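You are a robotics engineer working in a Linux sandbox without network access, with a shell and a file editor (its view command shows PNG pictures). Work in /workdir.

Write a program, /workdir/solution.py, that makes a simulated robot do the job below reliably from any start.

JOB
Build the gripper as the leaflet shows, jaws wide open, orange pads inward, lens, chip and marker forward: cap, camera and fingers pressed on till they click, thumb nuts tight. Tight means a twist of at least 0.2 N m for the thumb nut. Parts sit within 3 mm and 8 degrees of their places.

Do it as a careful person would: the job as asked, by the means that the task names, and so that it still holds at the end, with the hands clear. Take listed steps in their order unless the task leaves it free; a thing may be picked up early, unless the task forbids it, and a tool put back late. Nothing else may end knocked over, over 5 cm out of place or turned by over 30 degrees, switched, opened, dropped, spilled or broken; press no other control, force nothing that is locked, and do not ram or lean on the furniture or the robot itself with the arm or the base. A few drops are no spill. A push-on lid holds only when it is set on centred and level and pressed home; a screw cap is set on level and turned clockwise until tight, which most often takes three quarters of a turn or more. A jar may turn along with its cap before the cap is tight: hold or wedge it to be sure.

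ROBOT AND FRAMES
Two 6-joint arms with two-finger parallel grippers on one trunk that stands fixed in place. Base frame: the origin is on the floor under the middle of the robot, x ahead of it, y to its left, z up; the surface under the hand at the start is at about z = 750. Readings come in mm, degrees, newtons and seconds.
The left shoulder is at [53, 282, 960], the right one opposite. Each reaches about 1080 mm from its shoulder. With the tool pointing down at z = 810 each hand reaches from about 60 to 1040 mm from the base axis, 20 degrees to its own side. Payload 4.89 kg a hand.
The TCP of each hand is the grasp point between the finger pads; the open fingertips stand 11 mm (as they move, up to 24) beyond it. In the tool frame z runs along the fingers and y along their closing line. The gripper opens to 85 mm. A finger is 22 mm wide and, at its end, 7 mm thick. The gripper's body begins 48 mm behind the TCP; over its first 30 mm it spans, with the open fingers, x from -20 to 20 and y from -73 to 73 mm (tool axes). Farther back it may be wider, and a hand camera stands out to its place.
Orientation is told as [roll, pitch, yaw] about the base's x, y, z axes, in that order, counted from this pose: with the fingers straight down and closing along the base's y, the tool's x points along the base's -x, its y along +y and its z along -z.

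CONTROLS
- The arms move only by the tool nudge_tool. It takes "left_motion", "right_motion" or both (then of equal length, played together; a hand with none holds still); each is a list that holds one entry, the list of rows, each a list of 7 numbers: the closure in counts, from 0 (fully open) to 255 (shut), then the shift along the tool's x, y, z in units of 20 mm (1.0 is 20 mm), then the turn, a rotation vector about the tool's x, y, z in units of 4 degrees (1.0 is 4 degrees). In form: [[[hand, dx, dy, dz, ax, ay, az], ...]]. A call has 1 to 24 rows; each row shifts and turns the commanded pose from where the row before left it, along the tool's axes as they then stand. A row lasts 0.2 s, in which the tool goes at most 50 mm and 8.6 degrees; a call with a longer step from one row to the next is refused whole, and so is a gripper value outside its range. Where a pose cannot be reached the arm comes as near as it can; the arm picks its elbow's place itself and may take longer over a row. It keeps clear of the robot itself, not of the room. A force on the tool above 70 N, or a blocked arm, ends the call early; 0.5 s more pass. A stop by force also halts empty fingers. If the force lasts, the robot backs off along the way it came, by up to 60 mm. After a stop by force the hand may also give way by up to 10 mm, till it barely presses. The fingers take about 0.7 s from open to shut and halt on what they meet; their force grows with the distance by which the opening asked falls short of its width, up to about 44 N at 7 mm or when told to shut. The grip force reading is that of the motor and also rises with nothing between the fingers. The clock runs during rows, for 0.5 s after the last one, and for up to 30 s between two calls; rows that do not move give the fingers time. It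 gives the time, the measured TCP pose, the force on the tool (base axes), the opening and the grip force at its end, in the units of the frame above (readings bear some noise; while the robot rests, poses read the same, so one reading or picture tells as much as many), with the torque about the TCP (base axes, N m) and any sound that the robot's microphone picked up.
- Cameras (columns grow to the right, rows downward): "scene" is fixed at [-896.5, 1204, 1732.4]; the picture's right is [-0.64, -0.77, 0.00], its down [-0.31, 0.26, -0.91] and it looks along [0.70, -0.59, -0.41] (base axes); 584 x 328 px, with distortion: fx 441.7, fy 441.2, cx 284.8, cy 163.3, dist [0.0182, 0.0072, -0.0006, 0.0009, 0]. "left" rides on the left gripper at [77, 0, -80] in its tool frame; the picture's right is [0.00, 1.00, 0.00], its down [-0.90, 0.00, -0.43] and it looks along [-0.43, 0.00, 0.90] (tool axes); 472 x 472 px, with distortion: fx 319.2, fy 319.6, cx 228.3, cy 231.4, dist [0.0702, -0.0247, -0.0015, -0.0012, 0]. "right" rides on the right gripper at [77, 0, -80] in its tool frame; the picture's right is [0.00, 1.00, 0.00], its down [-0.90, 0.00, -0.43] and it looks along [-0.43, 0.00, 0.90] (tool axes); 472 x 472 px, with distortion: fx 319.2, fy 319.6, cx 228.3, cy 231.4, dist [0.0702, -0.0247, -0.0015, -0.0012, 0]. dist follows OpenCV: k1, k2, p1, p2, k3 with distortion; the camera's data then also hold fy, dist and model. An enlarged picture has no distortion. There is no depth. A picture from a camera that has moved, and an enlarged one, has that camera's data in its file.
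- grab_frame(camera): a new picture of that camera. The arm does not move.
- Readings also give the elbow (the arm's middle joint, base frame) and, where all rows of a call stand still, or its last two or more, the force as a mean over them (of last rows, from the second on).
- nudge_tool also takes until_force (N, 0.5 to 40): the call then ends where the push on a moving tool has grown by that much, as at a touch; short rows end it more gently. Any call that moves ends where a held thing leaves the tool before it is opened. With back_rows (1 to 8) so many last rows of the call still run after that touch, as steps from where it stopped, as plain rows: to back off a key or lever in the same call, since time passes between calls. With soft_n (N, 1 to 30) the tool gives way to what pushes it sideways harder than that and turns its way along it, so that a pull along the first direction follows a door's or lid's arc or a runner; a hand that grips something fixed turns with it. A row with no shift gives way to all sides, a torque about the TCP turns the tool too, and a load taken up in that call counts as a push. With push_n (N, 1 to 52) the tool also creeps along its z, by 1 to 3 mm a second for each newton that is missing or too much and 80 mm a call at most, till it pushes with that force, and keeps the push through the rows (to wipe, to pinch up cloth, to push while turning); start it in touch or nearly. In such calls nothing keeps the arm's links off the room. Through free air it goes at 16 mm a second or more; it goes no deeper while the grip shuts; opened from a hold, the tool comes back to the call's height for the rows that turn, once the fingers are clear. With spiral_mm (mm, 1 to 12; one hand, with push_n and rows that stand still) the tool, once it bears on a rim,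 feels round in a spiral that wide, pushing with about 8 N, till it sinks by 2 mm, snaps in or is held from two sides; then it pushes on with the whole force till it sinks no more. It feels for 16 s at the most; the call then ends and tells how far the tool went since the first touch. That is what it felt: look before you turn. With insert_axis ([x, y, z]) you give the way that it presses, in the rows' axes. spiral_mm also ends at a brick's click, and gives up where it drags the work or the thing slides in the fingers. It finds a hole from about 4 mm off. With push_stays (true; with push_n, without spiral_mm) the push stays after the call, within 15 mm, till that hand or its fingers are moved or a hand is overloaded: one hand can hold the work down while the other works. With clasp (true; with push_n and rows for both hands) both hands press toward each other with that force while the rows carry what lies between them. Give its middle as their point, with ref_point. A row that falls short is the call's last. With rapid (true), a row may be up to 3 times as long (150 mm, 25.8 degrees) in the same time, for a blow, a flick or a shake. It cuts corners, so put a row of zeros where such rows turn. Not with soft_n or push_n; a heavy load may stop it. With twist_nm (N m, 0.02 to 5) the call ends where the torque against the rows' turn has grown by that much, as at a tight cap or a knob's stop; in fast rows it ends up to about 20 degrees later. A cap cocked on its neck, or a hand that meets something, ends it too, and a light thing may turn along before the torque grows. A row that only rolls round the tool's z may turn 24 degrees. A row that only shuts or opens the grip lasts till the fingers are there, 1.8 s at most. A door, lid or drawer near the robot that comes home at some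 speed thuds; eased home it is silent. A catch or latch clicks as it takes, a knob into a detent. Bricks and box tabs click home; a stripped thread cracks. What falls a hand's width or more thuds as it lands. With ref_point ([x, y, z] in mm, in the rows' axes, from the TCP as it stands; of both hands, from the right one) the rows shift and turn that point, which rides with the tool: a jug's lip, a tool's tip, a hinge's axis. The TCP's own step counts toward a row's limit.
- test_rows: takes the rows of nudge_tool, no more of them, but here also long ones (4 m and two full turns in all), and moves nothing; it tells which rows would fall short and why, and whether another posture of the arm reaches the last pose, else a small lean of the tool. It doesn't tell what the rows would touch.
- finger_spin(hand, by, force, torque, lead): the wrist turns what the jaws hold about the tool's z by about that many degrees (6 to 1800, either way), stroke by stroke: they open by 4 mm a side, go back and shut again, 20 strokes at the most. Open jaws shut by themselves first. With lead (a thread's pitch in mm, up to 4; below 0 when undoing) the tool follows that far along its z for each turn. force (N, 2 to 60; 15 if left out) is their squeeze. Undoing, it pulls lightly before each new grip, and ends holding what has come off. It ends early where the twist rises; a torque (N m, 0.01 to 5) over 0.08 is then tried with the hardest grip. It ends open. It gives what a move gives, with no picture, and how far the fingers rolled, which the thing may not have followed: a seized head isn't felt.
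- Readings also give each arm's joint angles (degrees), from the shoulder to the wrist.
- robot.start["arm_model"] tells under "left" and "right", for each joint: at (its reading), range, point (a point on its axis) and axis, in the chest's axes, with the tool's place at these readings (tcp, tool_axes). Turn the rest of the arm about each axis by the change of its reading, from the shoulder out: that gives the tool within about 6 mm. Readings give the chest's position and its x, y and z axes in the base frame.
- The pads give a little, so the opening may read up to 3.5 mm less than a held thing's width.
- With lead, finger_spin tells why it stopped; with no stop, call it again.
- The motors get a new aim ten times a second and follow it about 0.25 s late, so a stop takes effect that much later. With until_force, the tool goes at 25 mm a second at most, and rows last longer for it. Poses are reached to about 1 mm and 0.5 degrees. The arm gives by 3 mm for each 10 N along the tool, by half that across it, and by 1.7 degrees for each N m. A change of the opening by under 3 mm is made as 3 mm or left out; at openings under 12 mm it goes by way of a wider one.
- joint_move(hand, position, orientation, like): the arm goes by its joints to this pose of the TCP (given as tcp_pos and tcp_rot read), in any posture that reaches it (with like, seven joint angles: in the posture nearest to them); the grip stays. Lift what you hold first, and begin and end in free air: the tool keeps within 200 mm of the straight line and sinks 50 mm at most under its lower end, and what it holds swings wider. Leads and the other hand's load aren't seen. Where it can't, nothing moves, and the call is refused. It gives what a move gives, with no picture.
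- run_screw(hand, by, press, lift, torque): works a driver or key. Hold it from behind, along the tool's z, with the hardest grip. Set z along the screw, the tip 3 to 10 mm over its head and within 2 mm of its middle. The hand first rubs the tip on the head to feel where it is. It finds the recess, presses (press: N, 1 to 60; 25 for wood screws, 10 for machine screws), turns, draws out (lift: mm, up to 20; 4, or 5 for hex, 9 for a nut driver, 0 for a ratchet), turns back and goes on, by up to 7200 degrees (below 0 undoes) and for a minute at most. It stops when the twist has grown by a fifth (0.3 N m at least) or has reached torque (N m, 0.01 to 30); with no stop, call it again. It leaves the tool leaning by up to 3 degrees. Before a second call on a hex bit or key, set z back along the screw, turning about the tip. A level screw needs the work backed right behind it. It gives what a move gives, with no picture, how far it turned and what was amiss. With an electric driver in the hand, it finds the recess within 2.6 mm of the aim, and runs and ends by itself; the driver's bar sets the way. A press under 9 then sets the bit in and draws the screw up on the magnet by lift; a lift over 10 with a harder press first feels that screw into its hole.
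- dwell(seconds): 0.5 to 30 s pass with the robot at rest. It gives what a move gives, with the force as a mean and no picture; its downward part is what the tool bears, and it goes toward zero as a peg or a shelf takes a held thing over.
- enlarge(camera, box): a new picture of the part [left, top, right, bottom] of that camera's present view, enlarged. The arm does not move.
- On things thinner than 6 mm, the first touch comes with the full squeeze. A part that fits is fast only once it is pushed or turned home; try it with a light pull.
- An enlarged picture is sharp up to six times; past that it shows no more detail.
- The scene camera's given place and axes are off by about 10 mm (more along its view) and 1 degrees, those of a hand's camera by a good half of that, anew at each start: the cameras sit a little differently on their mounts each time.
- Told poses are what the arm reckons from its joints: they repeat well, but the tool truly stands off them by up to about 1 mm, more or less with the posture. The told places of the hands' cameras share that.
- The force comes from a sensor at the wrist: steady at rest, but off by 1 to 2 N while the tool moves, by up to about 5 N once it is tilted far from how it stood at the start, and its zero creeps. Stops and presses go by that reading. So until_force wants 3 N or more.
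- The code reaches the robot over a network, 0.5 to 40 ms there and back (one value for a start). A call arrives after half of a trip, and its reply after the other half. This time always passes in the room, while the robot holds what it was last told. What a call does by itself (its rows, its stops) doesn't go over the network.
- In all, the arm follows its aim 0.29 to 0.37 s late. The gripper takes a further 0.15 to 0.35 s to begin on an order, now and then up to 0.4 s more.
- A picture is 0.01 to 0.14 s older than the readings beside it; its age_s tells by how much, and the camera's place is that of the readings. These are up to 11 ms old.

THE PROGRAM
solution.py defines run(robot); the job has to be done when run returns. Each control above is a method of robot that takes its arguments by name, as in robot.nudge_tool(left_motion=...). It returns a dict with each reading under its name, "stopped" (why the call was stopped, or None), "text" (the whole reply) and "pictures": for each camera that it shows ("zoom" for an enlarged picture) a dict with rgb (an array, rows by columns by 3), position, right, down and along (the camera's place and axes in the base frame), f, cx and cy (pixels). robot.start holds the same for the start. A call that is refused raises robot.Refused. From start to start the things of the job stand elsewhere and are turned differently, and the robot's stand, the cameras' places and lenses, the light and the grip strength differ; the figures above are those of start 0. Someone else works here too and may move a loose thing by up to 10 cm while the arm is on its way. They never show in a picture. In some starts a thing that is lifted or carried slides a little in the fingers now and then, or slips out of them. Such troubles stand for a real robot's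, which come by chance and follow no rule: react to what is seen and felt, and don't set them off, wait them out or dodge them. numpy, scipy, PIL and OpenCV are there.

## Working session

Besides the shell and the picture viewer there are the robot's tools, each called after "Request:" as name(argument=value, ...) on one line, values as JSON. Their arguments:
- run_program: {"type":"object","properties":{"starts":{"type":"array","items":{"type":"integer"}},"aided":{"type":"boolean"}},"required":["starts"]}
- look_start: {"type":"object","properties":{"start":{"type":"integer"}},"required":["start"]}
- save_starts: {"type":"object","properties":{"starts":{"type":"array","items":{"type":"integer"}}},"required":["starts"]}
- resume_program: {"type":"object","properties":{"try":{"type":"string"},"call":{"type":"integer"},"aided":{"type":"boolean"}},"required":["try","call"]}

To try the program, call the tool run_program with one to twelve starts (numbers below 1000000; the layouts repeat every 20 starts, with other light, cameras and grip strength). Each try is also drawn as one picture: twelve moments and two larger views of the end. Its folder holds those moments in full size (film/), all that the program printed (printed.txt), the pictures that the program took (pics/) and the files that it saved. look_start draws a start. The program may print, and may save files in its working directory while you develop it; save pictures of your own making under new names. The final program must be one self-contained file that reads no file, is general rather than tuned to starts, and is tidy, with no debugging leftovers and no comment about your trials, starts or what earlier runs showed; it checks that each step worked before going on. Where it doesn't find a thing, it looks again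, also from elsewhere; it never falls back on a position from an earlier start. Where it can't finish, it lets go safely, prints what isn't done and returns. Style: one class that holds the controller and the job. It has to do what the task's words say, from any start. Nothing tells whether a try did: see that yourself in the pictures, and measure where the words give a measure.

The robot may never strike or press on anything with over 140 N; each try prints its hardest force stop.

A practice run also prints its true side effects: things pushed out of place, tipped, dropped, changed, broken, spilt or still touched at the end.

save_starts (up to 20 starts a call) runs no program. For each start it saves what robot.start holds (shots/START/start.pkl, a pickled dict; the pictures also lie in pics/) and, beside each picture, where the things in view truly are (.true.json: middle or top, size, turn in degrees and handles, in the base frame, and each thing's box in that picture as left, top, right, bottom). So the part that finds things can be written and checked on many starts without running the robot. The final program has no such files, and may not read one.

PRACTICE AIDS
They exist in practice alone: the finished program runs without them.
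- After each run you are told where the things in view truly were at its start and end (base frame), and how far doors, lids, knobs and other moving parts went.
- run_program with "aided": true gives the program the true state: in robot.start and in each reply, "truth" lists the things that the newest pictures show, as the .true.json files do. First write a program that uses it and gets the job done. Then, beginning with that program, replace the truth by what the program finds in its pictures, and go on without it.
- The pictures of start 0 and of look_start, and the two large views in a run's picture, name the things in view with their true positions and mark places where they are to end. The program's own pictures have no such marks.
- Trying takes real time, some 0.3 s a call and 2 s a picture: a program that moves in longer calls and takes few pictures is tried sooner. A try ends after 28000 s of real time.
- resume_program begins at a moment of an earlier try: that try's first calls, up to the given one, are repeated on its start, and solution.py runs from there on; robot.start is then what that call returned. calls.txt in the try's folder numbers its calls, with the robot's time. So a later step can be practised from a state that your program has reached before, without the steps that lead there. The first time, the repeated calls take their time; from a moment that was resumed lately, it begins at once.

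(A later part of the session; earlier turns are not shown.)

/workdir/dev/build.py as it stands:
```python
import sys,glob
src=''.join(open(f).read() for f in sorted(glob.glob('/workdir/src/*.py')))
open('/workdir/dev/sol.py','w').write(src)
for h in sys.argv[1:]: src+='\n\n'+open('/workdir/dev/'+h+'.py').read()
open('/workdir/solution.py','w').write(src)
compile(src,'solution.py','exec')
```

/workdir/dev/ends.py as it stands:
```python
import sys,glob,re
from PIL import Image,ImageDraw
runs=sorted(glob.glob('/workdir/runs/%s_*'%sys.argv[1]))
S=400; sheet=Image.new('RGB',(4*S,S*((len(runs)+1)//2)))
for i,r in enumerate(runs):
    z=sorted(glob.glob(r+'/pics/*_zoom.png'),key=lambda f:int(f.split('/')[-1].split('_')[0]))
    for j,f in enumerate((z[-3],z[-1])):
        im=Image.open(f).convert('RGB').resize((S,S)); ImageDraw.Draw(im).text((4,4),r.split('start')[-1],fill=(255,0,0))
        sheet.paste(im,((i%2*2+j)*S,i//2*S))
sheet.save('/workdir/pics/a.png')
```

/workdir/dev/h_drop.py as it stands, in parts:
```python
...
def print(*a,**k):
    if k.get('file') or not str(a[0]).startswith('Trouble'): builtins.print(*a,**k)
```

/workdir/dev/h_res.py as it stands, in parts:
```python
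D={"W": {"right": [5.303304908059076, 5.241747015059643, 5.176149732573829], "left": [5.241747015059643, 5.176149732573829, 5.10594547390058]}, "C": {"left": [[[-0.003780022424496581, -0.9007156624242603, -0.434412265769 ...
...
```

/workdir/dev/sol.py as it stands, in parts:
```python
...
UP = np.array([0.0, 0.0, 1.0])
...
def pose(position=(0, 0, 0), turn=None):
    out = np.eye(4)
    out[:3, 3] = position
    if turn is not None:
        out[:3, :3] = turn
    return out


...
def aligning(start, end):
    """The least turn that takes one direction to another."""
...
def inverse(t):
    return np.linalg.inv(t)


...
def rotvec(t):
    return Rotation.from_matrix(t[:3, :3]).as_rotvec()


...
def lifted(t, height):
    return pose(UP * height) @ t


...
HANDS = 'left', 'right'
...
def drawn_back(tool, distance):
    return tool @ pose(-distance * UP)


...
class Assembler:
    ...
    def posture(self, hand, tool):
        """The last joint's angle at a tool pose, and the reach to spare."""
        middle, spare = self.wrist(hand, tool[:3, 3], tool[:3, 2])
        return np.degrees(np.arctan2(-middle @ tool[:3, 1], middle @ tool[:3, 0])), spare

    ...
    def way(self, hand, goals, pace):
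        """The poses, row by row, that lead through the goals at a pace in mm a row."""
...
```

```bash
cd /workdir && cut -c1-200 runs/033_start2105/log.txt | grep -v "^@" | head -50
```

```text
33/1106 body again [0.55] [ 0.57 0.51 -0.17 -0.01 -0.01 -0.54] 
33/1106 stock fin63 fin62 til55 tip62 tip51 | [(686, -413, 0.37) (667, 72, 0.31)] 
40/1131   base 0.61 [ 0.28 -0.66 0.36 0.01 0.1  0.17] #1
40/1131 on body 0.56 [511.77 -44.78 816.26] #2
46/1167 inspect card 0.56 0.66 [511.44 -44.45 816.23] 122.23 floor 46.30 #3
46/1167 plan right False cost 10.46 2.24 0.61 tilt 3.39 30.00 w 40 51 
48/1182 pregrasp 0.80 [-0.24 -0.04 -0.03 -0.09 0.  -0.06] #4
53/1189   grip 33.50 40 5.70 [-0.70 -10.60 2.60] [-0.22 -3.23 0.81 -0.68 -0.21 -0.37] 
54/1190 TROUBLE RuntimeError('the fingers missed the card')  
93/1238 body again [0.28 0.57 0.58 0.55 0.58 0.22 0.20] [-0.42 8.07 -0.12 0.01 -0.02 -4.05] 
93/1238 stock fin61 fin60 tip56 til47 tip52 | [(695, -412, 0.44) (666, 72, 0.3) (388, 81, 0.31) (696, 99, 0.31)] 
100/1269   base 0.61 [-0.43 -0.56 0.26 -0.02 0.09 0.12] #5
100/1269 on body 0.63 [510.14 -35.21 816.51] #6
106/1305 inspect card 0.63 0.76 [510.36 -35.32 815.9 ] 114.74 floor 52.13 #7
106/1305 TROUBLE RuntimeError('the card cannot be reached')  
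108/1320   clear right None [525.82  37.19 921.95] 
141/1349 body again [0.52] [-0.41 0.91 -0.08 0.01 -0.  -0.24] 
141/1349 stock fin62 fin62 til57 tip60 tip52 | [(686, -413, 0.39)] 
148/1373   base 0.63 [ 0.63 -1.18 -0.11 -0.02 0.07 0.23] #8
148/1373 on body 0.64 [510.46 -35.63 815.99] #9
154/1408 inspect card 0.64 0.74 [510.04 -35.22 816.49] 114.56 floor 53.09 #10
154/1408 plan right False cost 10.46 6.74 1.89 tilt 61.77 52.50 w 40 51 
156/1421 pregrasp 0.84 [ 0.13 -0.14 -0.43 -0.14 -0.17 -0.08] #11
161/1428   grip 33.30 40 4.60 [1.40 -10.00 -1.80] [ 1.02 -3.29 0.77 -0.26 -0.11 -0.35] 
162/1429 TROUBLE RuntimeError('the fingers missed the card')  
   STOP nudge_tool stopped in row 3 (right hand): the held thing left the tool; the commanded pose is now the measured one
164/1432   clear right None [498.46 -39.39 843.61] 
```

```bash
cd /workdir && rm -rf src && cp -r dev/src_v2 src && python3 dev/final.py install && md5sum solution.py dev/final_v2.py runs/031_start2100/solution.py; python3 dev/ends.py 031
```

```text
undefined set()
2080 lines; longest 132 ; over 130: 7 ; over 140: 0
c906bfb73cbbf3d61ed12f7e906142a5  solution.py
c906bfb73cbbf3d61ed12f7e906142a5  dev/final_v2.py
c906bfb73cbbf3d61ed12f7e906142a5  runs/031_start2100/solution.py
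```

View /workdir/pics/a.png

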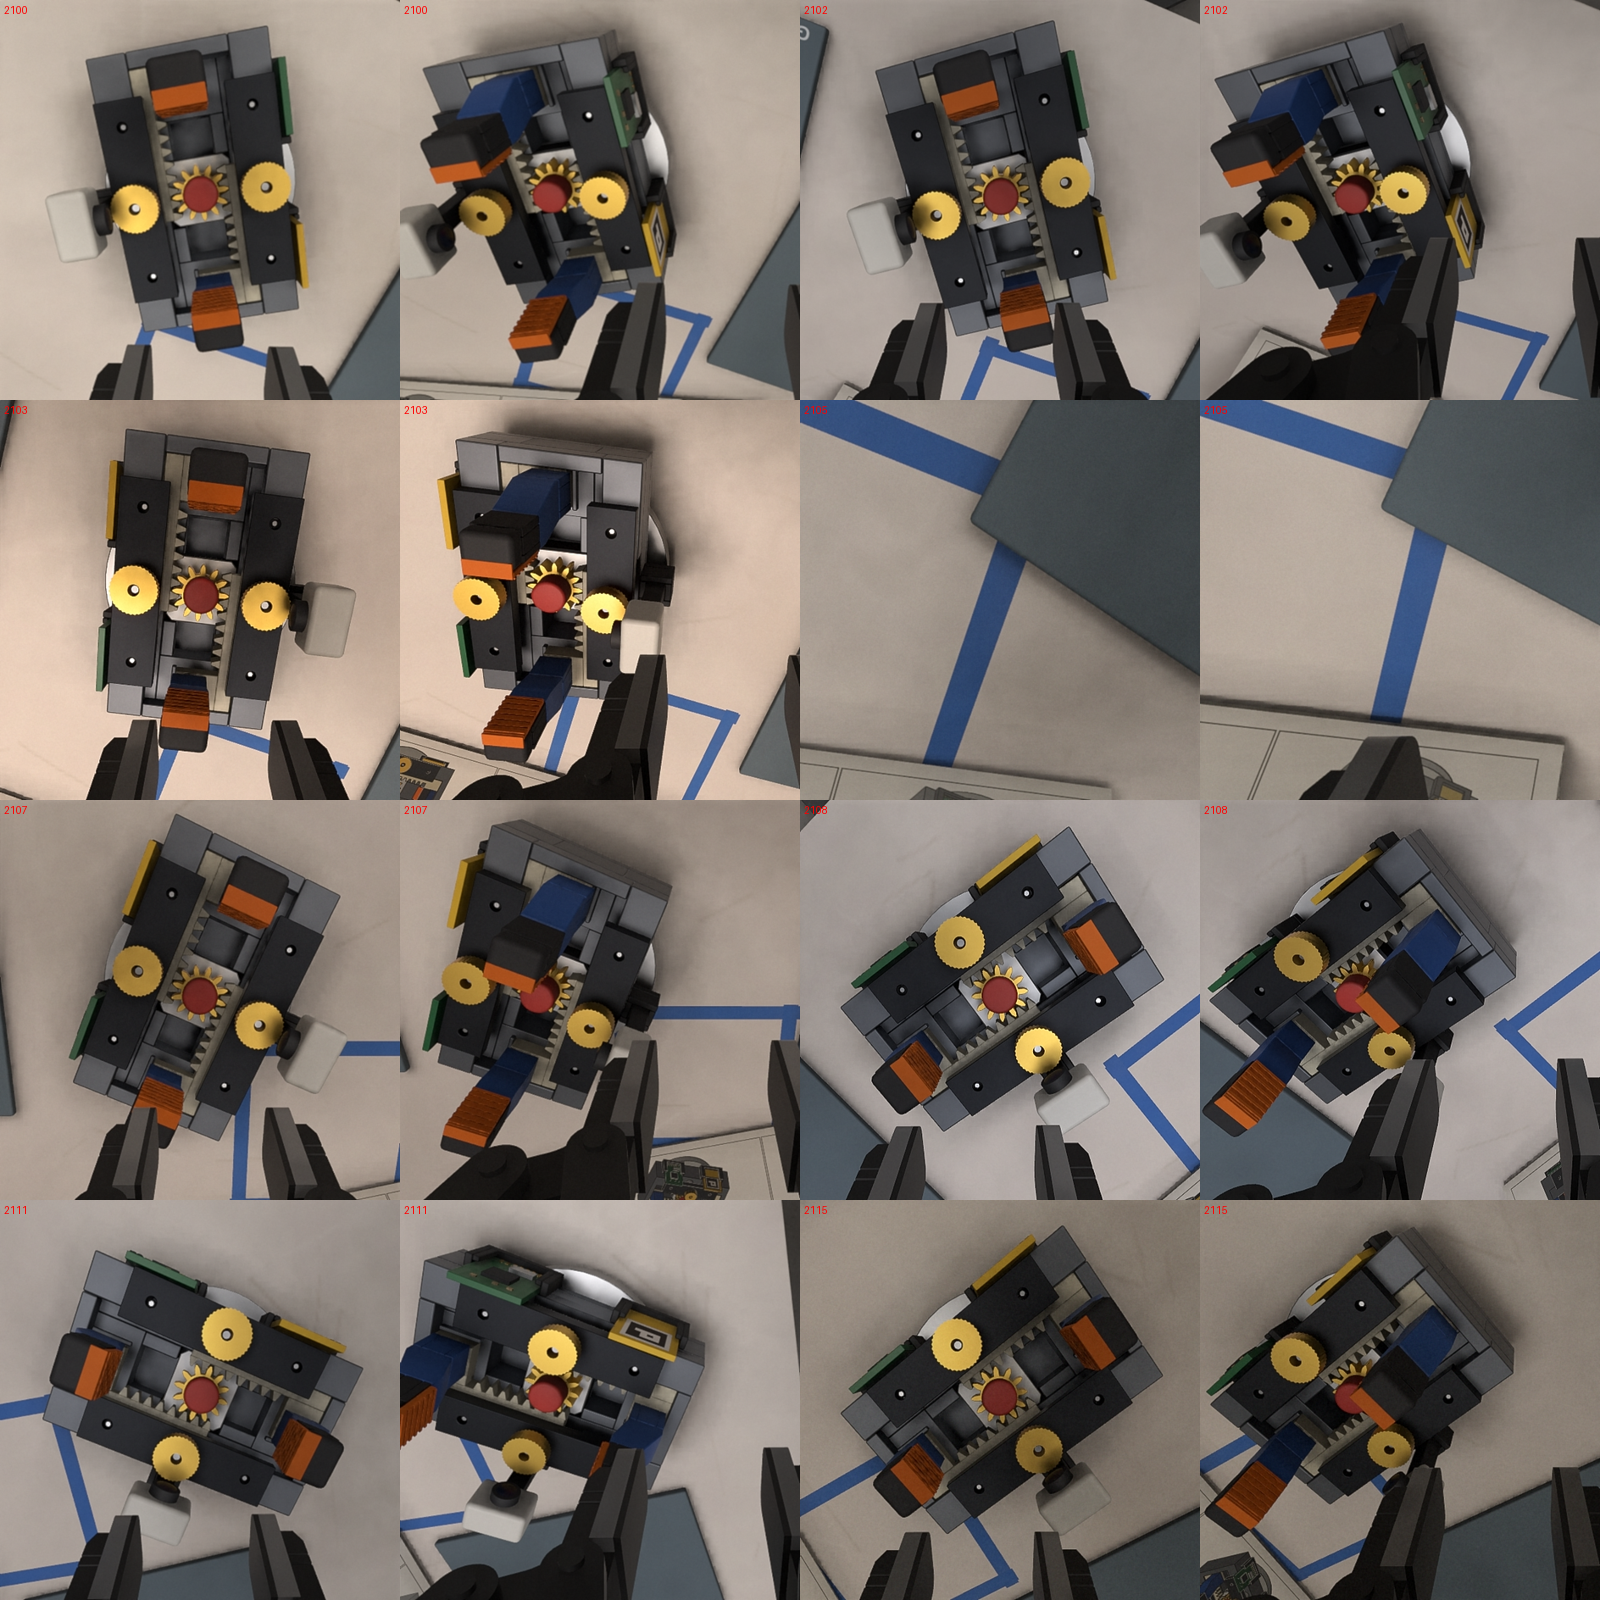

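Request:
run_program(starts=[2101,2104,2106,2109,2110,2112])

```text
start 2101: the program ran to its end; ended at 499 s after 272 calls; force stops 0; side effects: none; picture: runs/034_start2101/film.png
truly, at the start (base frame, mm): gripper body middle [584.0, 59.0, 789.0], turned -141.0 degrees; gear motor middle [476.0, 474.0, 772.0], turned -75.0 degrees; pinion gear middle [540.0, 386.0, 764.0], turned -97.0 degrees; gear rack middle [593.0, 382.0, 774.0], turned -89.0 degrees; guide roller middle [659.0, 470.0, 756.0], turned -83.0 degrees; cover strip middle [518.0, -192.0, 763.0], turned -90.0 degrees; rubber fingertip middle [488.0, -331.0, 774.0], turned -14.0 degrees; gear rack middle [596.0, 260.0, 774.0], turned -89.0 degrees; guide roller middle [535.0, 296.0, 764.0], turned 106.0 degrees; cover strip middle [576.0, -192.0, 763.0], turned -90.0 degrees; rubber fingertip middle [591.0, -339.0, 774.0], turned -35.0 degrees; marker tile middle [630.0, -310.0, 785.0], turned -90.0 degrees; driver card middle [688.0, -310.0, 785.0], turned -90.0 degrees; shaft cap middle [469.0, 420.0, 765.0], turned -23.0 degrees; thumb nut middle [684.0, 395.0, 765.0], turned 127.0 degrees; gripper finger middle [463.0, -120.0, 765.0], turned -27.0 degrees
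truly, at the end (base frame, mm): gripper body middle [584.0, 59.0, 789.0], turned -141.0 degrees; gear motor middle [582.0, 61.0, 794.0], turned -141.0 degrees; pinion gear middle [540.0, 386.0, 764.0], turned -97.0 degrees; gear rack middle [593.0, 382.0, 774.0], turned -89.0 degrees; guide roller middle [559.0, 89.0, 802.0], turned -69.0 degrees; gear rack middle [596.0, 260.0, 774.0], turned -89.0 degrees; guide roller middle [533.0, 230.0, 764.0], turned 169.0 degrees; rubber fingertip middle [591.0, -339.0, 774.0], turned -35.0 degrees; shaft cap middle [469.0, 420.0, 765.0], turned -23.0 degrees; thumb nut middle [684.0, 395.0, 765.0], turned 127.0 degrees; thumb nut middle [689.0, 210.0, 765.0], turned -146.0 degrees; gripper finger middle [668.0, -243.0, 769.0], turned -59.0 degrees; wrist camera middle [714.0, -202.0, 762.0], turned 101.0 degrees; kitting board middle [589.0, 319.0, 754.0], turned -89.0 degrees; grey plug middle [478.0, -570.0, 765.0], turned -90.0 degrees; grey plug middle [478.0, -618.0, 765.0], turned -90.0 degrees
Trouble with the front roller: the left hand was stopped on its way: stopped in row 8 (left hand): the held thing left the tool; the commanded pose is now the measured one
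Trouble with the rear roller: the left hand was stopped on its way: None
Trouble with the rear roller: the left hand was stopped on its way: None
Trouble with the rear roller: the left hand was stopped on its way: None
Trouble with the rear roller: the left hand was stopped on its way: None
Trouble with the rear roller: the left hand was stopped on its way: None
Trouble with the rear roller: the left hand was stopped on its way: None
Trouble with the rear roller: the left hand was stopped on its way: None
Trouble with the rear roller: the left hand was stopped on its way: None
Trouble with the rear roller: the left hand was stopped on its way: None
Trouble with the rear roller: the left hand was stopped on its way: None
Trouble at the end: the left hand was stopped on its way: None
Trouble at the end: the left hand was stopped on its way: None
Not done: rear roller, pinion, front rack, rear rack, front cover, rear cover, cap, front nut, rear nut, camera, driver card, marker tile, left finger, right finger, left fingertip, right fingertip.

start 2104: the program ran to its end; ended at 1237 s after 773 calls; force stops 0; side effects: none; picture: runs/034_start2104/film.png
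truly, at the start (base frame, mm): gripper body middle [692.0, -110.0, 789.0], turned 120.0 degrees; gear motor middle [642.0, 278.0, 780.0], turned -60.0 degrees; pinion gear middle [630.0, 190.0, 764.0], turned -80.0 degrees; gear rack middle [706.0, 253.0, 774.0], turned -90.0 degrees; guide roller middle [756.0, 197.0, 764.0], turned -137.0 degrees; cover strip middle [597.0, -387.0, 763.0], turned 92.0 degrees; rubber fingertip middle [728.0, -526.0, 766.0], turned -119.0 degrees; gear rack middle [706.0, 131.0, 774.0], turned -90.0 degrees; guide roller middle [750.0, 296.0, 764.0], turned -32.0 degrees; cover strip middle [646.0, -399.0, 763.0], turned 94.0 degrees; rubber fingertip middle [692.0, -457.0, 774.0], turned -87.0 degrees; marker tile middle [730.0, -460.0, 785.0], turned -90.0 degrees; driver card middle [788.0, -460.0, 785.0], turned -90.0 degrees; shaft cap middle [661.0, 90.0, 765.0], turned -172.0 degrees; thumb nut middle [789.0, 241.0, 765.0], turned -8.0 degrees; gripper finger middle [830.0, -376.0, 766.0], turned 164.0 degrees
truly, at the end (base frame, mm): gripper body middle [692.0, -110.0, 789.0], turned 120.0 degrees; gear motor middle [694.0, -109.0, 794.0], turned -60.0 degrees; pinion gear middle [694.0, -109.0, 802.0], turned -59.0 degrees; gear rack middle [718.0, -130.0, 812.0], turned -59.0 degrees; guide roller middle [726.0, -90.0, 802.0], turned -157.0 degrees; cover strip middle [663.0, -128.0, 814.0], turned 120.0 degrees; rubber fingertip middle [668.0, -62.0, 876.0], turned 120.0 degrees; gear rack middle [671.0, -87.0, 812.0], turned 120.0 degrees; guide roller middle [663.0, -127.0, 802.0], turned -64.0 degrees; cover strip middle [727.0, -90.0, 814.0], turned 120.0 degrees; rubber fingertip middle [721.0, -155.0,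 876.0], turned -60.0 degrees; marker tile middle [764.0, -120.0, 797.0], turned 121.0 degrees; driver card middle [721.0, -41.0, 797.0], turned 120.0 degrees; shaft cap middle [694.0, -109.0, 815.0], turned -142.0 degrees; thumb nut middle [726.0, -90.0, 826.0], turned -50.0 degrees; gripper finger middle [725.0, -160.0, 844.0], turned -60.0 degrees
The gripper is built.

start 2106: the program ran to its end; ended at 1567 s after 988 calls; force stops 0; side effects: none; picture: runs/034_start2106/film.png
truly, at the start (base frame, mm): gripper body middle [564.0, 32.0, 789.0], turned 12.0 degrees; gear motor middle [447.0, 469.0, 779.0], turned 162.0 degrees; pinion gear middle [451.0, 353.0, 764.0], turned 27.0 degrees; gear rack middle [543.0, 431.0, 774.0], turned -72.0 degrees; guide roller middle [504.0, 357.0, 764.0], turned 14.0 degrees; cover strip middle [621.0, -368.0, 760.0], turned -11.0 degrees; rubber fingertip middle [442.0, -228.0, 774.0], turned 29.0 degrees; gear rack middle [553.0, 286.0, 774.0], turned -88.0 degrees; guide roller middle [625.0, 388.0, 764.0], turned -88.0 degrees; cover strip middle [520.0, -192.0, 763.0], turned -87.0 degrees; rubber fingertip middle [608.0, -202.0, 774.0], turned 113.0 degrees; marker tile middle [580.0, -307.0, 785.0], turned -87.0 degrees; driver card middle [638.0, -304.0, 785.0], turned -87.0 degrees; shaft cap middle [437.0, 263.0, 765.0], turned 153.0 degrees; thumb nut middle [641.0, 341.0, 765.0], turned -124.0 degrees; gripper finger middle [640.0, -144.0, 769.0], turned 75.0 degrees
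truly, at the end (base frame, mm): gripper body middle [564.0, 32.0, 789.0], turned 12.0 degrees; gear motor middle [565.0, 30.0, 794.0], turned 12.0 degrees; pinion gear middle [564.0, 30.0, 802.0], turned -77.0 degrees; gear rack middle [536.0, 13.0, 812.0], turned -168.0 degrees; cover strip middle [572.0, -7.0, 814.0], turned 12.0 degrees; rubber fingertip middle [617.0, 40.0, 876.0], turned 12.0 degrees; gear rack middle [592.0, 45.0, 812.0], turned 12.0 degrees; cover strip middle [557.0, 65.0, 814.0], turned -168.0 degrees; rubber fingertip middle [512.0, 17.0, 876.0], turned -168.0 degrees; marker tile middle [532.0, -34.0, 797.0], turned 12.0 degrees; driver card middle [620.0, -17.0, 797.0], turned 12.0 degrees; shaft cap middle [565.0, 30.0, 815.0], turned 93.0 degrees; thumb nut middle [557.0, 65.0, 826.0], turned 166.0 degrees; gripper finger middle [505.0, 16.0, 844.0], turned -168.0 degrees; thumb nut middle [572.0, -7.0, 826.0], turned -142.0 degrees; gripper finger middle [623.0, 41.0, 844.0], turned 12.0 degrees
Trouble with the front roller: the fingers missed the roller
Trouble with the front roller: the roller was stopped or lost on its way: stopped in row 6 (left hand): the held thing left the tool; the commanded pose is now the measured one
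Trouble with the camera: the right hand was stopped on its way: stopped in row 13 (right hand): the held thing left the tool; the commanded pose is now the measured one
The gripper is built.

start 2109: the program ran to its end; ended at 1287 s after 810 calls; force stops 0; side effects: none; picture: runs/034_start2109/film.png
truly, at the start (base frame, mm): gripper body middle [667.0, -30.0, 789.0], turned -139.0 degrees; gear motor middle [799.0, 268.0, 780.0], turned 59.0 degrees; pinion gear middle [589.0, 248.0, 764.0], turned -111.0 degrees; gear rack middle [702.0, 293.0, 774.0], turned 100.0 degrees; guide roller middle [597.0, 353.0, 764.0], turned -97.0 degrees; cover strip middle [812.0, -274.0, 763.0], turned 67.0 degrees; rubber fingertip middle [584.0, -215.0, 774.0], turned -158.0 degrees; gear rack middle [675.0, 186.0, 774.0], turned -89.0 degrees; guide roller middle [634.0, 236.0, 764.0], turned 176.0 degrees; cover strip middle [674.0, -297.0, 763.0], turned -75.0 degrees; rubber fingertip middle [742.0, -327.0, 774.0], turned 116.0 degrees; marker tile middle [730.0, -391.0, 785.0], turned -90.0 degrees; driver card middle [789.0, -390.0, 785.0], turned -90.0 degrees; shaft cap middle [586.0, 175.0, 765.0], turned 130.0 degrees; thumb nut middle [782.0, 214.0, 765.0], turned -95.0 degrees; gripper finger middle [576.0, -264.0, 769.0], turned -74.0 degrees
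truly, at the end (base frame, mm): gripper body middle [667.0, -30.0, 789.0], turned -139.0 degrees; gear motor middle [665.0, -28.0, 794.0], turned -48.0 degrees; pinion gear middle [666.0, -28.0, 802.0], turned -137.0 degrees; gear rack middle [682.0, 0.0, 812.0], turned 41.0 degrees; guide roller middle [690.0, -56.0, 802.0], turned -80.0 degrees; cover strip middle [641.0, -1.0, 814.0], turned 41.0 degrees; rubber fingertip middle [625.0, -63.0, 876.0], turned -139.0 degrees; gear rack middle [649.0, -55.0, 812.0], turned -139.0 degrees; guide roller middle [641.0, 0.0, 802.0], turned -132.0 degrees; cover strip middle [690.0, -56.0, 814.0], turned 41.0 degrees; rubber fingertip middle [706.0, 8.0, 876.0], turned 41.0 degrees; marker tile middle [664.0, 43.0, 797.0], turned -139.0 degrees; driver card middle [594.0, -15.0, 797.0], turned -139.0 degrees; shaft cap middle [665.0, -28.0, 815.0], turned 115.0 degrees; thumb nut middle [641.0, 0.0, 826.0], turned -123.0 degrees; gripper finger middle [711.0, 12.0, 844.0], turned 41.0 degrees
Trouble with the front roller: the fingers missed the roller
The gripper is built.

start 2110: the program ran to its end; ended at 1656 s after 1015 calls; force stops 0; side effects: none; picture: runs/034_start2110/film.png
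truly, at the start (base frame, mm): gripper body middle [699.0, 93.0, 789.0], turned -154.0 degrees; gear motor middle [623.0, 481.0, 780.0], turned -80.0 degrees; pinion gear middle [769.0, 434.0, 764.0], turned 111.0 degrees; gear rack middle [700.0, 447.0, 774.0], turned -88.0 degrees; guide roller middle [764.0, 490.0, 764.0], turned -68.0 degrees; cover strip middle [588.0, -64.0, 761.0], turned -175.0 degrees; rubber fingertip middle [849.0, -212.0, 760.0], turned -16.0 degrees; gear rack middle [706.0, 326.0, 774.0], turned -88.0 degrees; guide roller middle [712.0, 524.0, 756.0], turned 68.0 degrees; cover strip middle [676.0, -142.0, 763.0], turned -90.0 degrees; rubber fingertip middle [686.0, -300.0, 774.0], turned -132.0 degrees; marker tile middle [730.0, -260.0, 785.0], turned -90.0 degrees; driver card middle [788.0, -260.0, 785.0], turned -90.0 degrees; shaft cap middle [647.0, 320.0, 765.0], turned -38.0 degrees; thumb nut middle [796.0, 356.0, 765.0], turned 141.0 degrees; gripper finger middle [610.0, -262.0, 769.0], turned -35.0 degrees
truly, at the end (base frame, mm): gripper body middle [699.0, 93.0, 789.0], turned -154.0 degrees; gear motor middle [698.0, 96.0, 794.0], turned -154.0 degrees; pinion gear middle [698.0, 96.0, 802.0], turned 27.0 degrees; gear rack middle [720.0, 118.0, 812.0], turned 27.0 degrees; cover strip middle [714.0, 63.0, 814.0], turned -154.0 degrees; rubber fingertip middle [650.0, 73.0, 876.0], turned -153.0 degrees; gear rack middle [675.0, 74.0, 812.0], turned -154.0 degrees; cover strip middle [681.0, 129.0, 814.0], turned -154.0 degrees; rubber fingertip middle [746.0, 120.0, 876.0], turned 27.0 degrees; marker tile middle [714.0, 165.0, 797.0], turned -153.0 degrees; driver card middle [632.0, 127.0, 797.0], turned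 -154.0 degrees; shaft cap middle [698.0, 96.0, 815.0], turned -90.0 degrees; thumb nut middle [681.0, 129.0, 826.0], turned 93.0 degrees; gripper finger middle [751.0, 122.0, 844.0], turned 27.0 degrees; thumb nut middle [714.0, 63.0, 826.0], turned 160.0 degrees; gripper finger middle [644.0, 70.0, 844.0], turned -153.0 degrees
Trouble with the rear nut: the nut was stopped or lost on its way: stopped in row 9 (left hand): the held thing left the tool; the commanded pose is now the measured one
Trouble with the right finger: the right hand was stopped on its way: stopped in row 13 (right hand): the held thing left the tool; the commanded pose is now the measured one
The gripper is built.

start 2112: the program ran to its end; ended at 1299 s after 780 calls; force stops 0; side effects: none; picture: runs/034_start2112/film.png
truly, at the start (base frame, mm): gripper body middle [704.0, 57.0, 789.0], turned 162.0 degrees; gear motor middle [622.0, 493.0, 780.0], turned -10.0 degrees; pinion gear middle [608.0, 432.0, 764.0], turned 29.0 degrees; gear rack middle [725.0, 444.0, 774.0], turned -96.0 degrees; guide roller middle [793.0, 462.0, 764.0], turned -122.0 degrees; cover strip middle [593.0, -302.0, 763.0], turned -81.0 degrees; rubber fingertip middle [719.0, -335.0, 761.0], turned -175.0 degrees; gear rack middle [669.0, 246.0, 769.0], turned 15.0 degrees; guide roller middle [777.0, 432.0, 764.0], turned -179.0 degrees; cover strip middle [676.0, -142.0, 763.0], turned -90.0 degrees; rubber fingertip middle [786.0, -201.0, 774.0], turned -156.0 degrees; marker tile middle [730.0, -260.0, 785.0], turned -90.0 degrees; driver card middle [788.0, -260.0, 785.0], turned -90.0 degrees; shaft cap middle [566.0, 265.0, 757.0], turned 159.0 degrees; thumb nut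 middle [792.0, 354.0, 765.0], turned -96.0 degrees; gripper finger middle [561.0, -87.0, 761.0], turned -11.0 degrees
truly, at the end (base frame, mm): gripper body middle [704.0, 57.0, 789.0], turned 162.0 degrees; gear motor middle [704.0, 59.0, 794.0], turned -108.0 degrees; gear rack middle [736.0, 60.0, 812.0], turned -18.0 degrees; cover strip middle [717.0, 95.0, 814.0], turned -19.0 degrees; rubber fingertip middle [655.0, 77.0, 876.0], turned 161.0 degrees; gear rack middle [674.0, 60.0, 812.0], turned 161.0 degrees; cover strip middle [693.0, 25.0, 814.0], turned 161.0 degrees; rubber fingertip middle [755.0, 43.0, 876.0], turned -19.0 degrees; marker tile middle [765.0, 98.0, 797.0], turned 161.0 degrees; driver card middle [680.0, 127.0, 797.0], turned 162.0 degrees; shaft cap middle [704.0, 59.0, 815.0], turned 64.0 degrees; thumb nut middle [693.0, 25.0, 826.0], turned 171.0 degrees; gripper finger middle [649.0, 79.0, 844.0], turned 161.0 degrees; thumb nut middle [717.0, 95.0, 826.0], turned 148.0 degrees; gripper finger middle [761.0, 41.0, 844.0], turned -18.0 degrees; wrist camera middle [686.0, 3.0, 824.0], turned 161.0 degrees
The gripper is built.
```

```bash
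cd /workdir; awk '$1>=185' runs/034_start2101/calls.txt | tr '\n' ';' | sed 's/ s nudge_tool/n/g; s/ s enlarge/E/g; s/ s grab_frame/G/g' | cut -c1-2500; echo; ls runs/034_start2101/pics | tail -12 | tr '\n' ' '; for f in $(ls runs/034_start2101/pics/*_zoom.json | tail -8); do echo $f $(cut -c1-150 $f); done; sed -n 139,174p src/d_robot.py; sed -n 205,214p src/d_robot.py; sed -n 239,273p src/d_robot.py
```

```text
185 348.3E;186 350.0n;187 350.0E;188 352.7n;189 352.7E;190 354.6n;191 354.7E;192 356.8n;193 356.8E;194 370.2n;195 372.5n;196 372.6E;197 374.1n;198 374.1E;199 375.8n;200 375.9E;201 393.9n;202 393.9E;203 395.8n;204 396.7n;205 398.7n;206 400.0n;207 402.5n;208 405.4n;209 405.5E;210 406.8n;211 408.0n;212 409.6n;213 411.1n;214 413.0n;215 414.8n;216 416.5n;217 416.6E;218 418.1n;219 418.1E;220 419.8n;221 419.8E;222 431.8n;223 431.9E;224 433.8n;225 434.6n;226 436.7n;227 438.0n;228 440.5n;229 446.1n;230 446.1E;231 447.4n;232 448.7n;233 450.5n;234 451.7n;235 453.6n;236 455.5n;237 456.6n;238 458.3n;239 459.1n;240 460.1n;241 461.8n;242 462.6n;243 463.6n;244 465.3n;245 466.1n;246 467.1n;247 468.8n;248 469.7n;249 470.6n;250 472.3n;251 473.2n;252 474.1n;253 475.8n;254 476.7n;255 477.6n;256 479.3n;257 480.2n;258 481.1n;259 482.8n;260 483.7n;261 484.7n;262 486.3n;263 487.2n;264 488.2n;265 489.9n;266 490.7n;267 491.7n;268 493.4n;269 495.0n;270 495.9n;271 496.9n;272 498.5n;

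238_zoom.json 238_zoom.png 247_zoom.json 247_zoom.png 249_zoom.json 249_zoom.png 251_zoom.json 251_zoom.png 253_zoom.json 253_zoom.png 261_zoom.json 261_zoom.png runs/034_start2101/pics/228_zoom.json {"position": [471.8, 209.8, 943.1], "right": [0.0013, 1.0, 0.0017], "down": [0.9039, -0.0019, 0.4278], "along": [0.4278, 0.001, -0.9039], "f": 947.9,
runs/034_start2101/pics/231_zoom.json {"position": [508.6, 241.6, 878.8], "right": [0.9179, 0.3969, 0.0004], "down": [0.3006, -0.6959, 0.6522], "along": [0.2591, -0.5985, -0.758], "f": 119
runs/034_start2101/pics/238_zoom.json {"position": [574.8, 313.5, 875.4], "right": [0.2046, 0.9788, 0.0056], "down": [0.7444, -0.1594, 0.6484], "along": [0.6356, -0.1285, -0.7612], "f": 12
runs/034_start2101/pics/247_zoom.json {"position": [664.6, 291.2, 951.7], "right": [0.0037, 1.0, 0.0025], "down": [0.9009, -0.0044, 0.4341], "along": [0.4341, 0.0007, -0.9009], "f": 819.8,
runs/034_start2101/pics/249_zoom.json {"position": [593.0, 210.5, 951.7], "right": [-0.005, 1.0, -0.0005], "down": [0.9011, 0.0048, 0.4337], "along": [0.4337, 0.0017, -0.9011], "f": 939.3,
runs/034_start2101/pics/251_zoom.json {"position": [592.9, 370.8, 952.1], "right": [-0.0051, 1.0, -0.0021], "down": [0.901, 0.0055, 0.4338], "along": [0.4338, 0.0003, -0.901], "f": 949.3,
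runs/034_start2101/pics/253_zoom.json {"position": [540.6, 324.4, 851.8], "right": [0.22, 0.9755, 0.0005], "down": [0.5284, -0.1196, 0.8405], "along": [0.82, -0.1847, -0.5418], "f": 1175.8
runs/034_start2101/pics/261_zoom.json {"position": [497.1, 193.8, 918.9], "right": [0.7067, -0.7076, 0.0], "down": [-0.583, -0.5821, -0.5669], "along": [0.401, 0.4005, -0.8239], "f": 1225.
    def posture(self, hand, tool):
        """The last joint's angle at a tool pose, and the reach to spare."""
        middle, spare = self.wrist(hand, tool[:3, 3], tool[:3, 2])
        return np.degrees(np.arctan2(-middle @ tool[:3, 1], middle @ tool[:3, 0])), spare

    def reaches(self, hand, tool, least=12):
        roll, spare = self.posture(hand, tool)
        return abs(roll) < 168 and spare > least

    def between(self, hand, start, end, share):
        """A pose on the straight way between two, with the last joint kept within its range."""
        position = start[:3, 3] + share * (end[:3, 3] - start[:3, 3])
        pointing = unit(start[:3, 2] + share * (end[:3, 2] - start[:3, 2]))
        if gap(start, end)[1] < 8:
            return nudged(start, share * change(start, end))
        roll = (1 - share) * self.posture(hand, start)[0] + share * self.posture(hand, end)[0]
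        middle = self.wrist(hand, position, pointing)[0]
        return pose(position, np.c_[middle, np.cross(pointing, middle), pointing]) @ turned('z', roll)

    def way(self, hand, goals, pace):
        """The poses, row by row, that lead through the goals at a pace in mm a row."""
        poses = [self.arms[hand].aim]
        for goal in goals:
            start = poses[-1]
            probes = [self.between(hand, start, goal, share) for share in np.linspace(0, 1, 9)]
            length, turn = 8 * np.max([gap(a, b) for a, b in zip(probes, probes[1:])], axis=0)
            count = int(np.ceil(max(length / pace, turn / 8, 1e-3)))
            poses += [self.between(hand, start, goal, k / count) for k in range(1, count + 1)]
        return poses[1:]

    def move(self, hand, *goals, pace=45, rest=1, **options):
        """Goes through the goals in straight lines; False if the move was stopped."""
        poses = self.way(hand, goals, pace)
        poses += poses[-1:] * rest
        return all(self.play(hand, poses[k:k + 24], **options) for k in range(0, len(poses), 24))

    def roll(self, hand, degrees, pace=23.9, **options):
        """Turns the tool about its own z, at a pace in degrees a row; False if it was stopped."""
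        count = int(np.ceil(abs(degrees) / pace))
        start = self.arms[hand].aim
        self.play(hand, [start @ turned('z', degrees * (k + 1) / count) for k in range(count)], **options)
        return not self.reply['stopped']

    def wait(self, hand, rows=3, **options):
        """Rows that stand still."""
        self.play(hand, [self.arms[hand].aim] * rows, **options)

    def travel(self, hand, goal):
        """Takes the hand to a pose in free air, over and round what is in the way."""
        start = self.arms[hand].aim
        detours = sorted(product((0, 25, 60, 110, 180, 260), (0, 70, 150, -70, -150)), key=lambda detour: np.abs(detour).sum())
        for (room, spare), (rise, back) in product(((10, 12), (2, 12), (2, -60)), detours):
            top = max(start[2, 3], goal[2, 3]) + rise
            over = [pose((-back, 0, top - end[2, 3])) @ end for end in (start, goal)]
            goals = [end for end, was in zip(over, (start, goal)) if gap(end, was)[0] > 1] + [goal]
            way = [tool for tool in self.way(hand, goals, 20) if min(gap(tool, start)[0], gap(tool, goal)[0]) > 15]
            if all(self.free(hand, tool, room, spare) for tool in way):
                if not self.move(hand, *goals):
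                    raise RuntimeError('the %s hand was stopped on its way: %s' % (hand, self.reply['stopped']))
                return
        raise RuntimeError('there is no free way for the %s hand' % hand)

    def park(self, hand):
        side = 1 if hand == 'left' else -1
        goal = upright((500, 520 * side, 1130), 90 * side)
        if gap(self.arms[hand].aim, goal)[0] > 5:
            self.travel(hand, goal)
        self.set_jaws(hand, 85)

    def hand_for(self, thing):
        """The hand on a thing's side of the body, with the other one moved out of its way."""
        hand = 'left' if middle_of(thing)[1] > self.built['body'].place[1, 3] / 2 else 'right'
        self.take_turn(hand)
        return hand

    def take_turn(self, hand):
        """Makes room for one hand."""
        self.park(HANDS[1 - HANDS.index(hand)])

    # -------------------------------------------------------------- looking
```

View /workdir/runs/034_start2101/film.png

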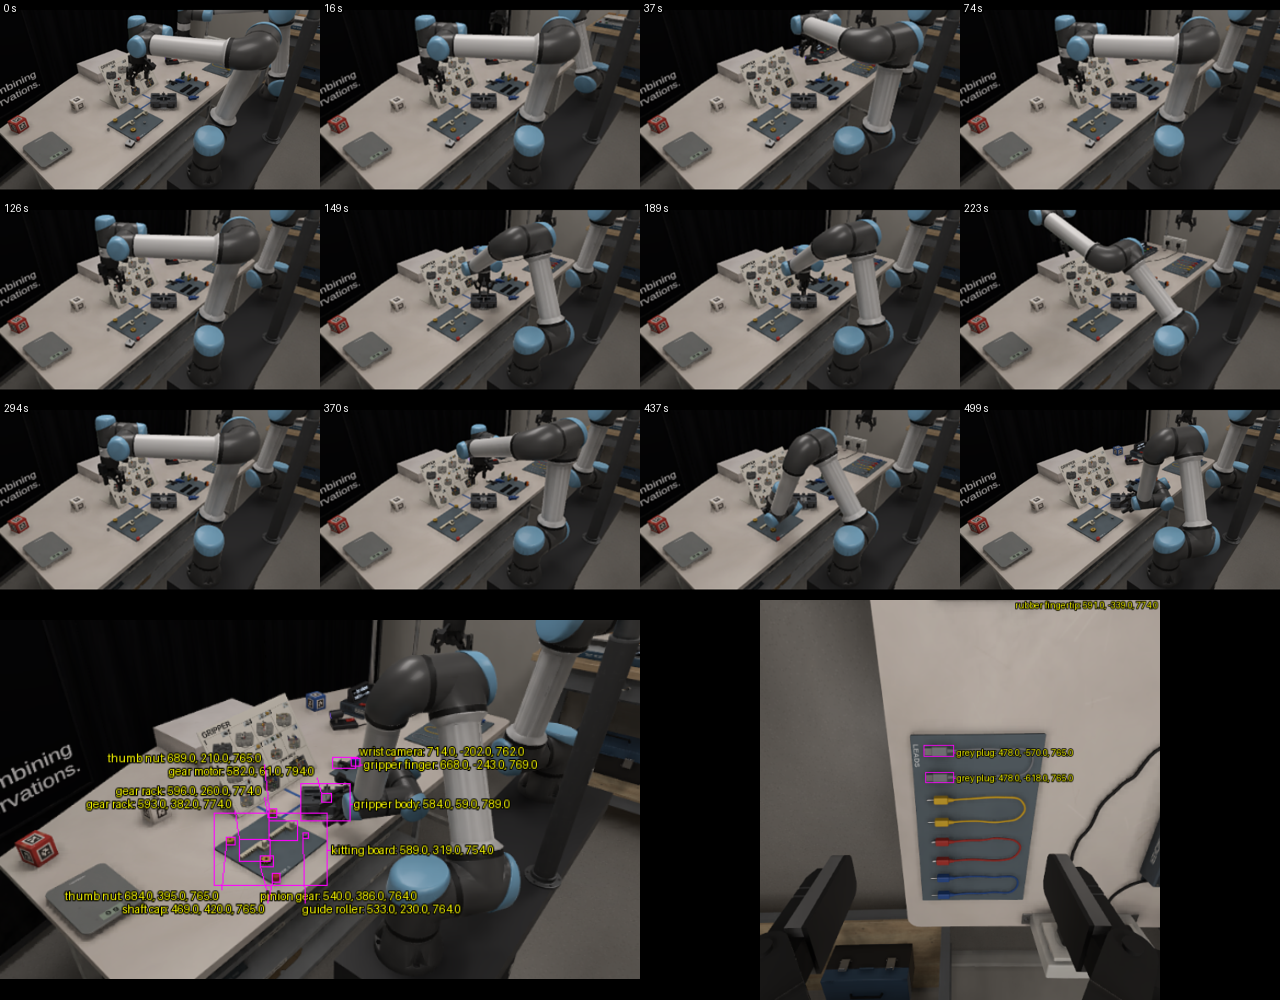

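```bash
cd /workdir && cat > dev/h_x.py <<'EOF'
def run(robot):
    import pickle
    st=dict(D['st']); s=robot.start
    out=open('x.txt','w')
    def P(*a): print(*a,file=out,flush=True)
    P('START',{k:v for k,v in s.items() if k not in('pictures','truth','arm_model')})
    P('has model','arm_model' in s, s.get('arm_model',{}).get('left'))
    st.update(robot.dwell(seconds=0.5)); st['pictures']={h:robot.grab_frame(camera=h)['pictures'][h] for h in HANDS}
    if 'arm_model' in s: st['arm_model']=s['arm_model']
    robot.start=st; A=Assembler(robot); arm=A.arms['left']; aim=arm.aim
    P('aim',aim.round(2),A.posture('left',aim),arm.base)
    def test(label,*goals,pace=20):
        poses=A.way('left',goals,pace)[:24]
        steps=[inverse(a)@b for a,b in zip([aim]+poses,poses)]
        rows=[[0,*(q[:3,3]/20).tolist(),*(np.degrees(rotvec(q))/4).tolist()] for q in steps]
        try:
            r=robot.test_rows(left_motion=[rows]); P(label,len(rows),'->',r.get('text'),[k for k in r])
        except Exception as e: P(label,'EXC',e)
    level=pose(aim[:3,3])@aligning(aim[:3,2],-UP)@pose(turn=aim[:3,:3])
    test('up',lifted(aim,100))
    test('back',drawn_back(aim,50))
    test('level',level)
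    test('level then up',level,lifted(level,100))
    test('level while up',lifted(level,100))
    test('out',pose((100,0,0))@aim)
    test('out and up',pose((100,0,60))@aim,pose((100,0,200))@aim)
    try:
        r=robot.joint_move(hand='left',position=[500,520,1130],orientation=[0,0,90],like=[3.1,8.6,0.0,100.8,109.4,90.0,3.1]); P('JOINT',r['text'])
    except Exception as e: P('JOINT EXC',e)
    print(open('x.txt').read()[-1200:])
EOF
head -1 dev/h_res.py > dev/h_D.py; sed -i 's/^Assembler.note.*//' dev/h_x.py; python3 dev/build.py h_D h_x
```

```text
(no output)
```

Request:
resume_program(try="034_start2101", call=237, aided=true)

```text
start 2101: the program ran to its end; ended at 462 s after 11 calls; force stops 0; side effects: none; picture: runs/035_start2101/film.png
truly, at the start (base frame, mm): gripper body middle [584.0, 59.0, 789.0], turned -141.0 degrees; gear motor middle [476.0, 474.0, 772.0], turned -75.0 degrees; pinion gear middle [540.0, 386.0, 764.0], turned -97.0 degrees; gear rack middle [593.0, 382.0, 774.0], turned -89.0 degrees; guide roller middle [659.0, 470.0, 756.0], turned -83.0 degrees; cover strip middle [518.0, -192.0, 763.0], turned -90.0 degrees; rubber fingertip middle [488.0, -331.0, 774.0], turned -14.0 degrees; gear rack middle [596.0, 260.0, 774.0], turned -89.0 degrees; guide roller middle [535.0, 296.0, 764.0], turned 106.0 degrees; cover strip middle [576.0, -192.0, 763.0], turned -90.0 degrees; rubber fingertip middle [591.0, -339.0, 774.0], turned -35.0 degrees; marker tile middle [630.0, -310.0, 785.0], turned -90.0 degrees; driver card middle [688.0, -310.0, 785.0], turned -90.0 degrees; shaft cap middle [469.0, 420.0, 765.0], turned -23.0 degrees; thumb nut middle [684.0, 395.0, 765.0], turned 127.0 degrees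; gripper finger middle [463.0, -120.0, 765.0], turned -27.0 degrees
truly, at the end (base frame, mm): gripper body middle [584.0, 59.0, 789.0], turned -141.0 degrees; gear motor middle [582.0, 61.0, 794.0], turned -141.0 degrees; pinion gear middle [540.0, 386.0, 764.0], turned -97.0 degrees; gear rack middle [593.0, 382.0, 774.0], turned -89.0 degrees; cover strip middle [518.0, -192.0, 763.0], turned -90.0 degrees; rubber fingertip middle [488.0, -331.0, 774.0], turned -14.0 degrees; gear rack middle [596.0, 260.0, 774.0], turned -89.0 degrees; guide roller middle [533.0, 230.0, 764.0], turned 169.0 degrees; cover strip middle [576.0, -192.0, 763.0], turned -90.0 degrees; rubber fingertip middle [591.0, -339.0, 774.0], turned -35.0 degrees; marker tile middle [630.0, -310.0, 785.0], turned -90.0 degrees; driver card middle [688.0, -310.0, 785.0], turned -90.0 degrees; shaft cap middle [469.0, 420.0, 765.0], turned -23.0 degrees; thumb nut middle [684.0, 395.0, 765.0], turned 127.0 degrees; gripper finger middle [463.0, -120.0, 765.0], turned -27.0 degrees; thumb nut middle [689.0, 210.0, 765.0], turned -146.0 degrees
 every row is in reach ['stopped', 'text', 'every row is in reach', 'truth', 'pictures']
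level then up 13 -> every row is in reach ['stopped', 'text', 'every row is in reach', 'truth', 'pictures']
level while up 8 -> every row is in reach ['stopped', 'text', 'every row is in reach', 'truth', 'pictures']
out 5 -> every row is in reach ['stopped', 'text', 'every row is in reach', 'truth', 'pictures']
out and up 13 -> every row is in reach ['stopped', 'text', 'every row is in reach', 'truth', 'pictures']
JOINT clock: 462.1
left_tcp_pos: [499.8, 519.7, 1129.5]
left_tcp_rot: [-0.1, -0.1, 89.9]
left_ft_force: [0.1, -0.2, -0.2]
left_moment: [0.05, 0.01, 0.0]
left_gripper_width: 85.1
left_finger_force: 0.0
left_joint angles: [-30.1, -8.4, 0.0, 99.7, 91.5, 90.0, 59.8]
left_elbow: [10.0, 382.9, 1379.8]
right_tcp_pos: [500.3, -520.6, 1131.0]
right_tcp_rot: [0.1, -0.1, -90.2]
right_ft_force: [-0.3, -0.8, -0.1]
right_moment: [0.11, -0.06, 0.01]
right_gripper_width: 85.1
right_finger_force: 0.1
right_joint angles: [-30.1, -8.3, 0.0, 99.4, 91.3, 90.0, 60.0]
right_elbow: [10.0, -383.1, 1380.8]
chest position: [0.1, 0.2, 960.0]
chest axes: [[1.0, 0.0001, 0.0], [-0.0001, 1.0, 0.0], [0.0, 0.0, 1.0]]
```

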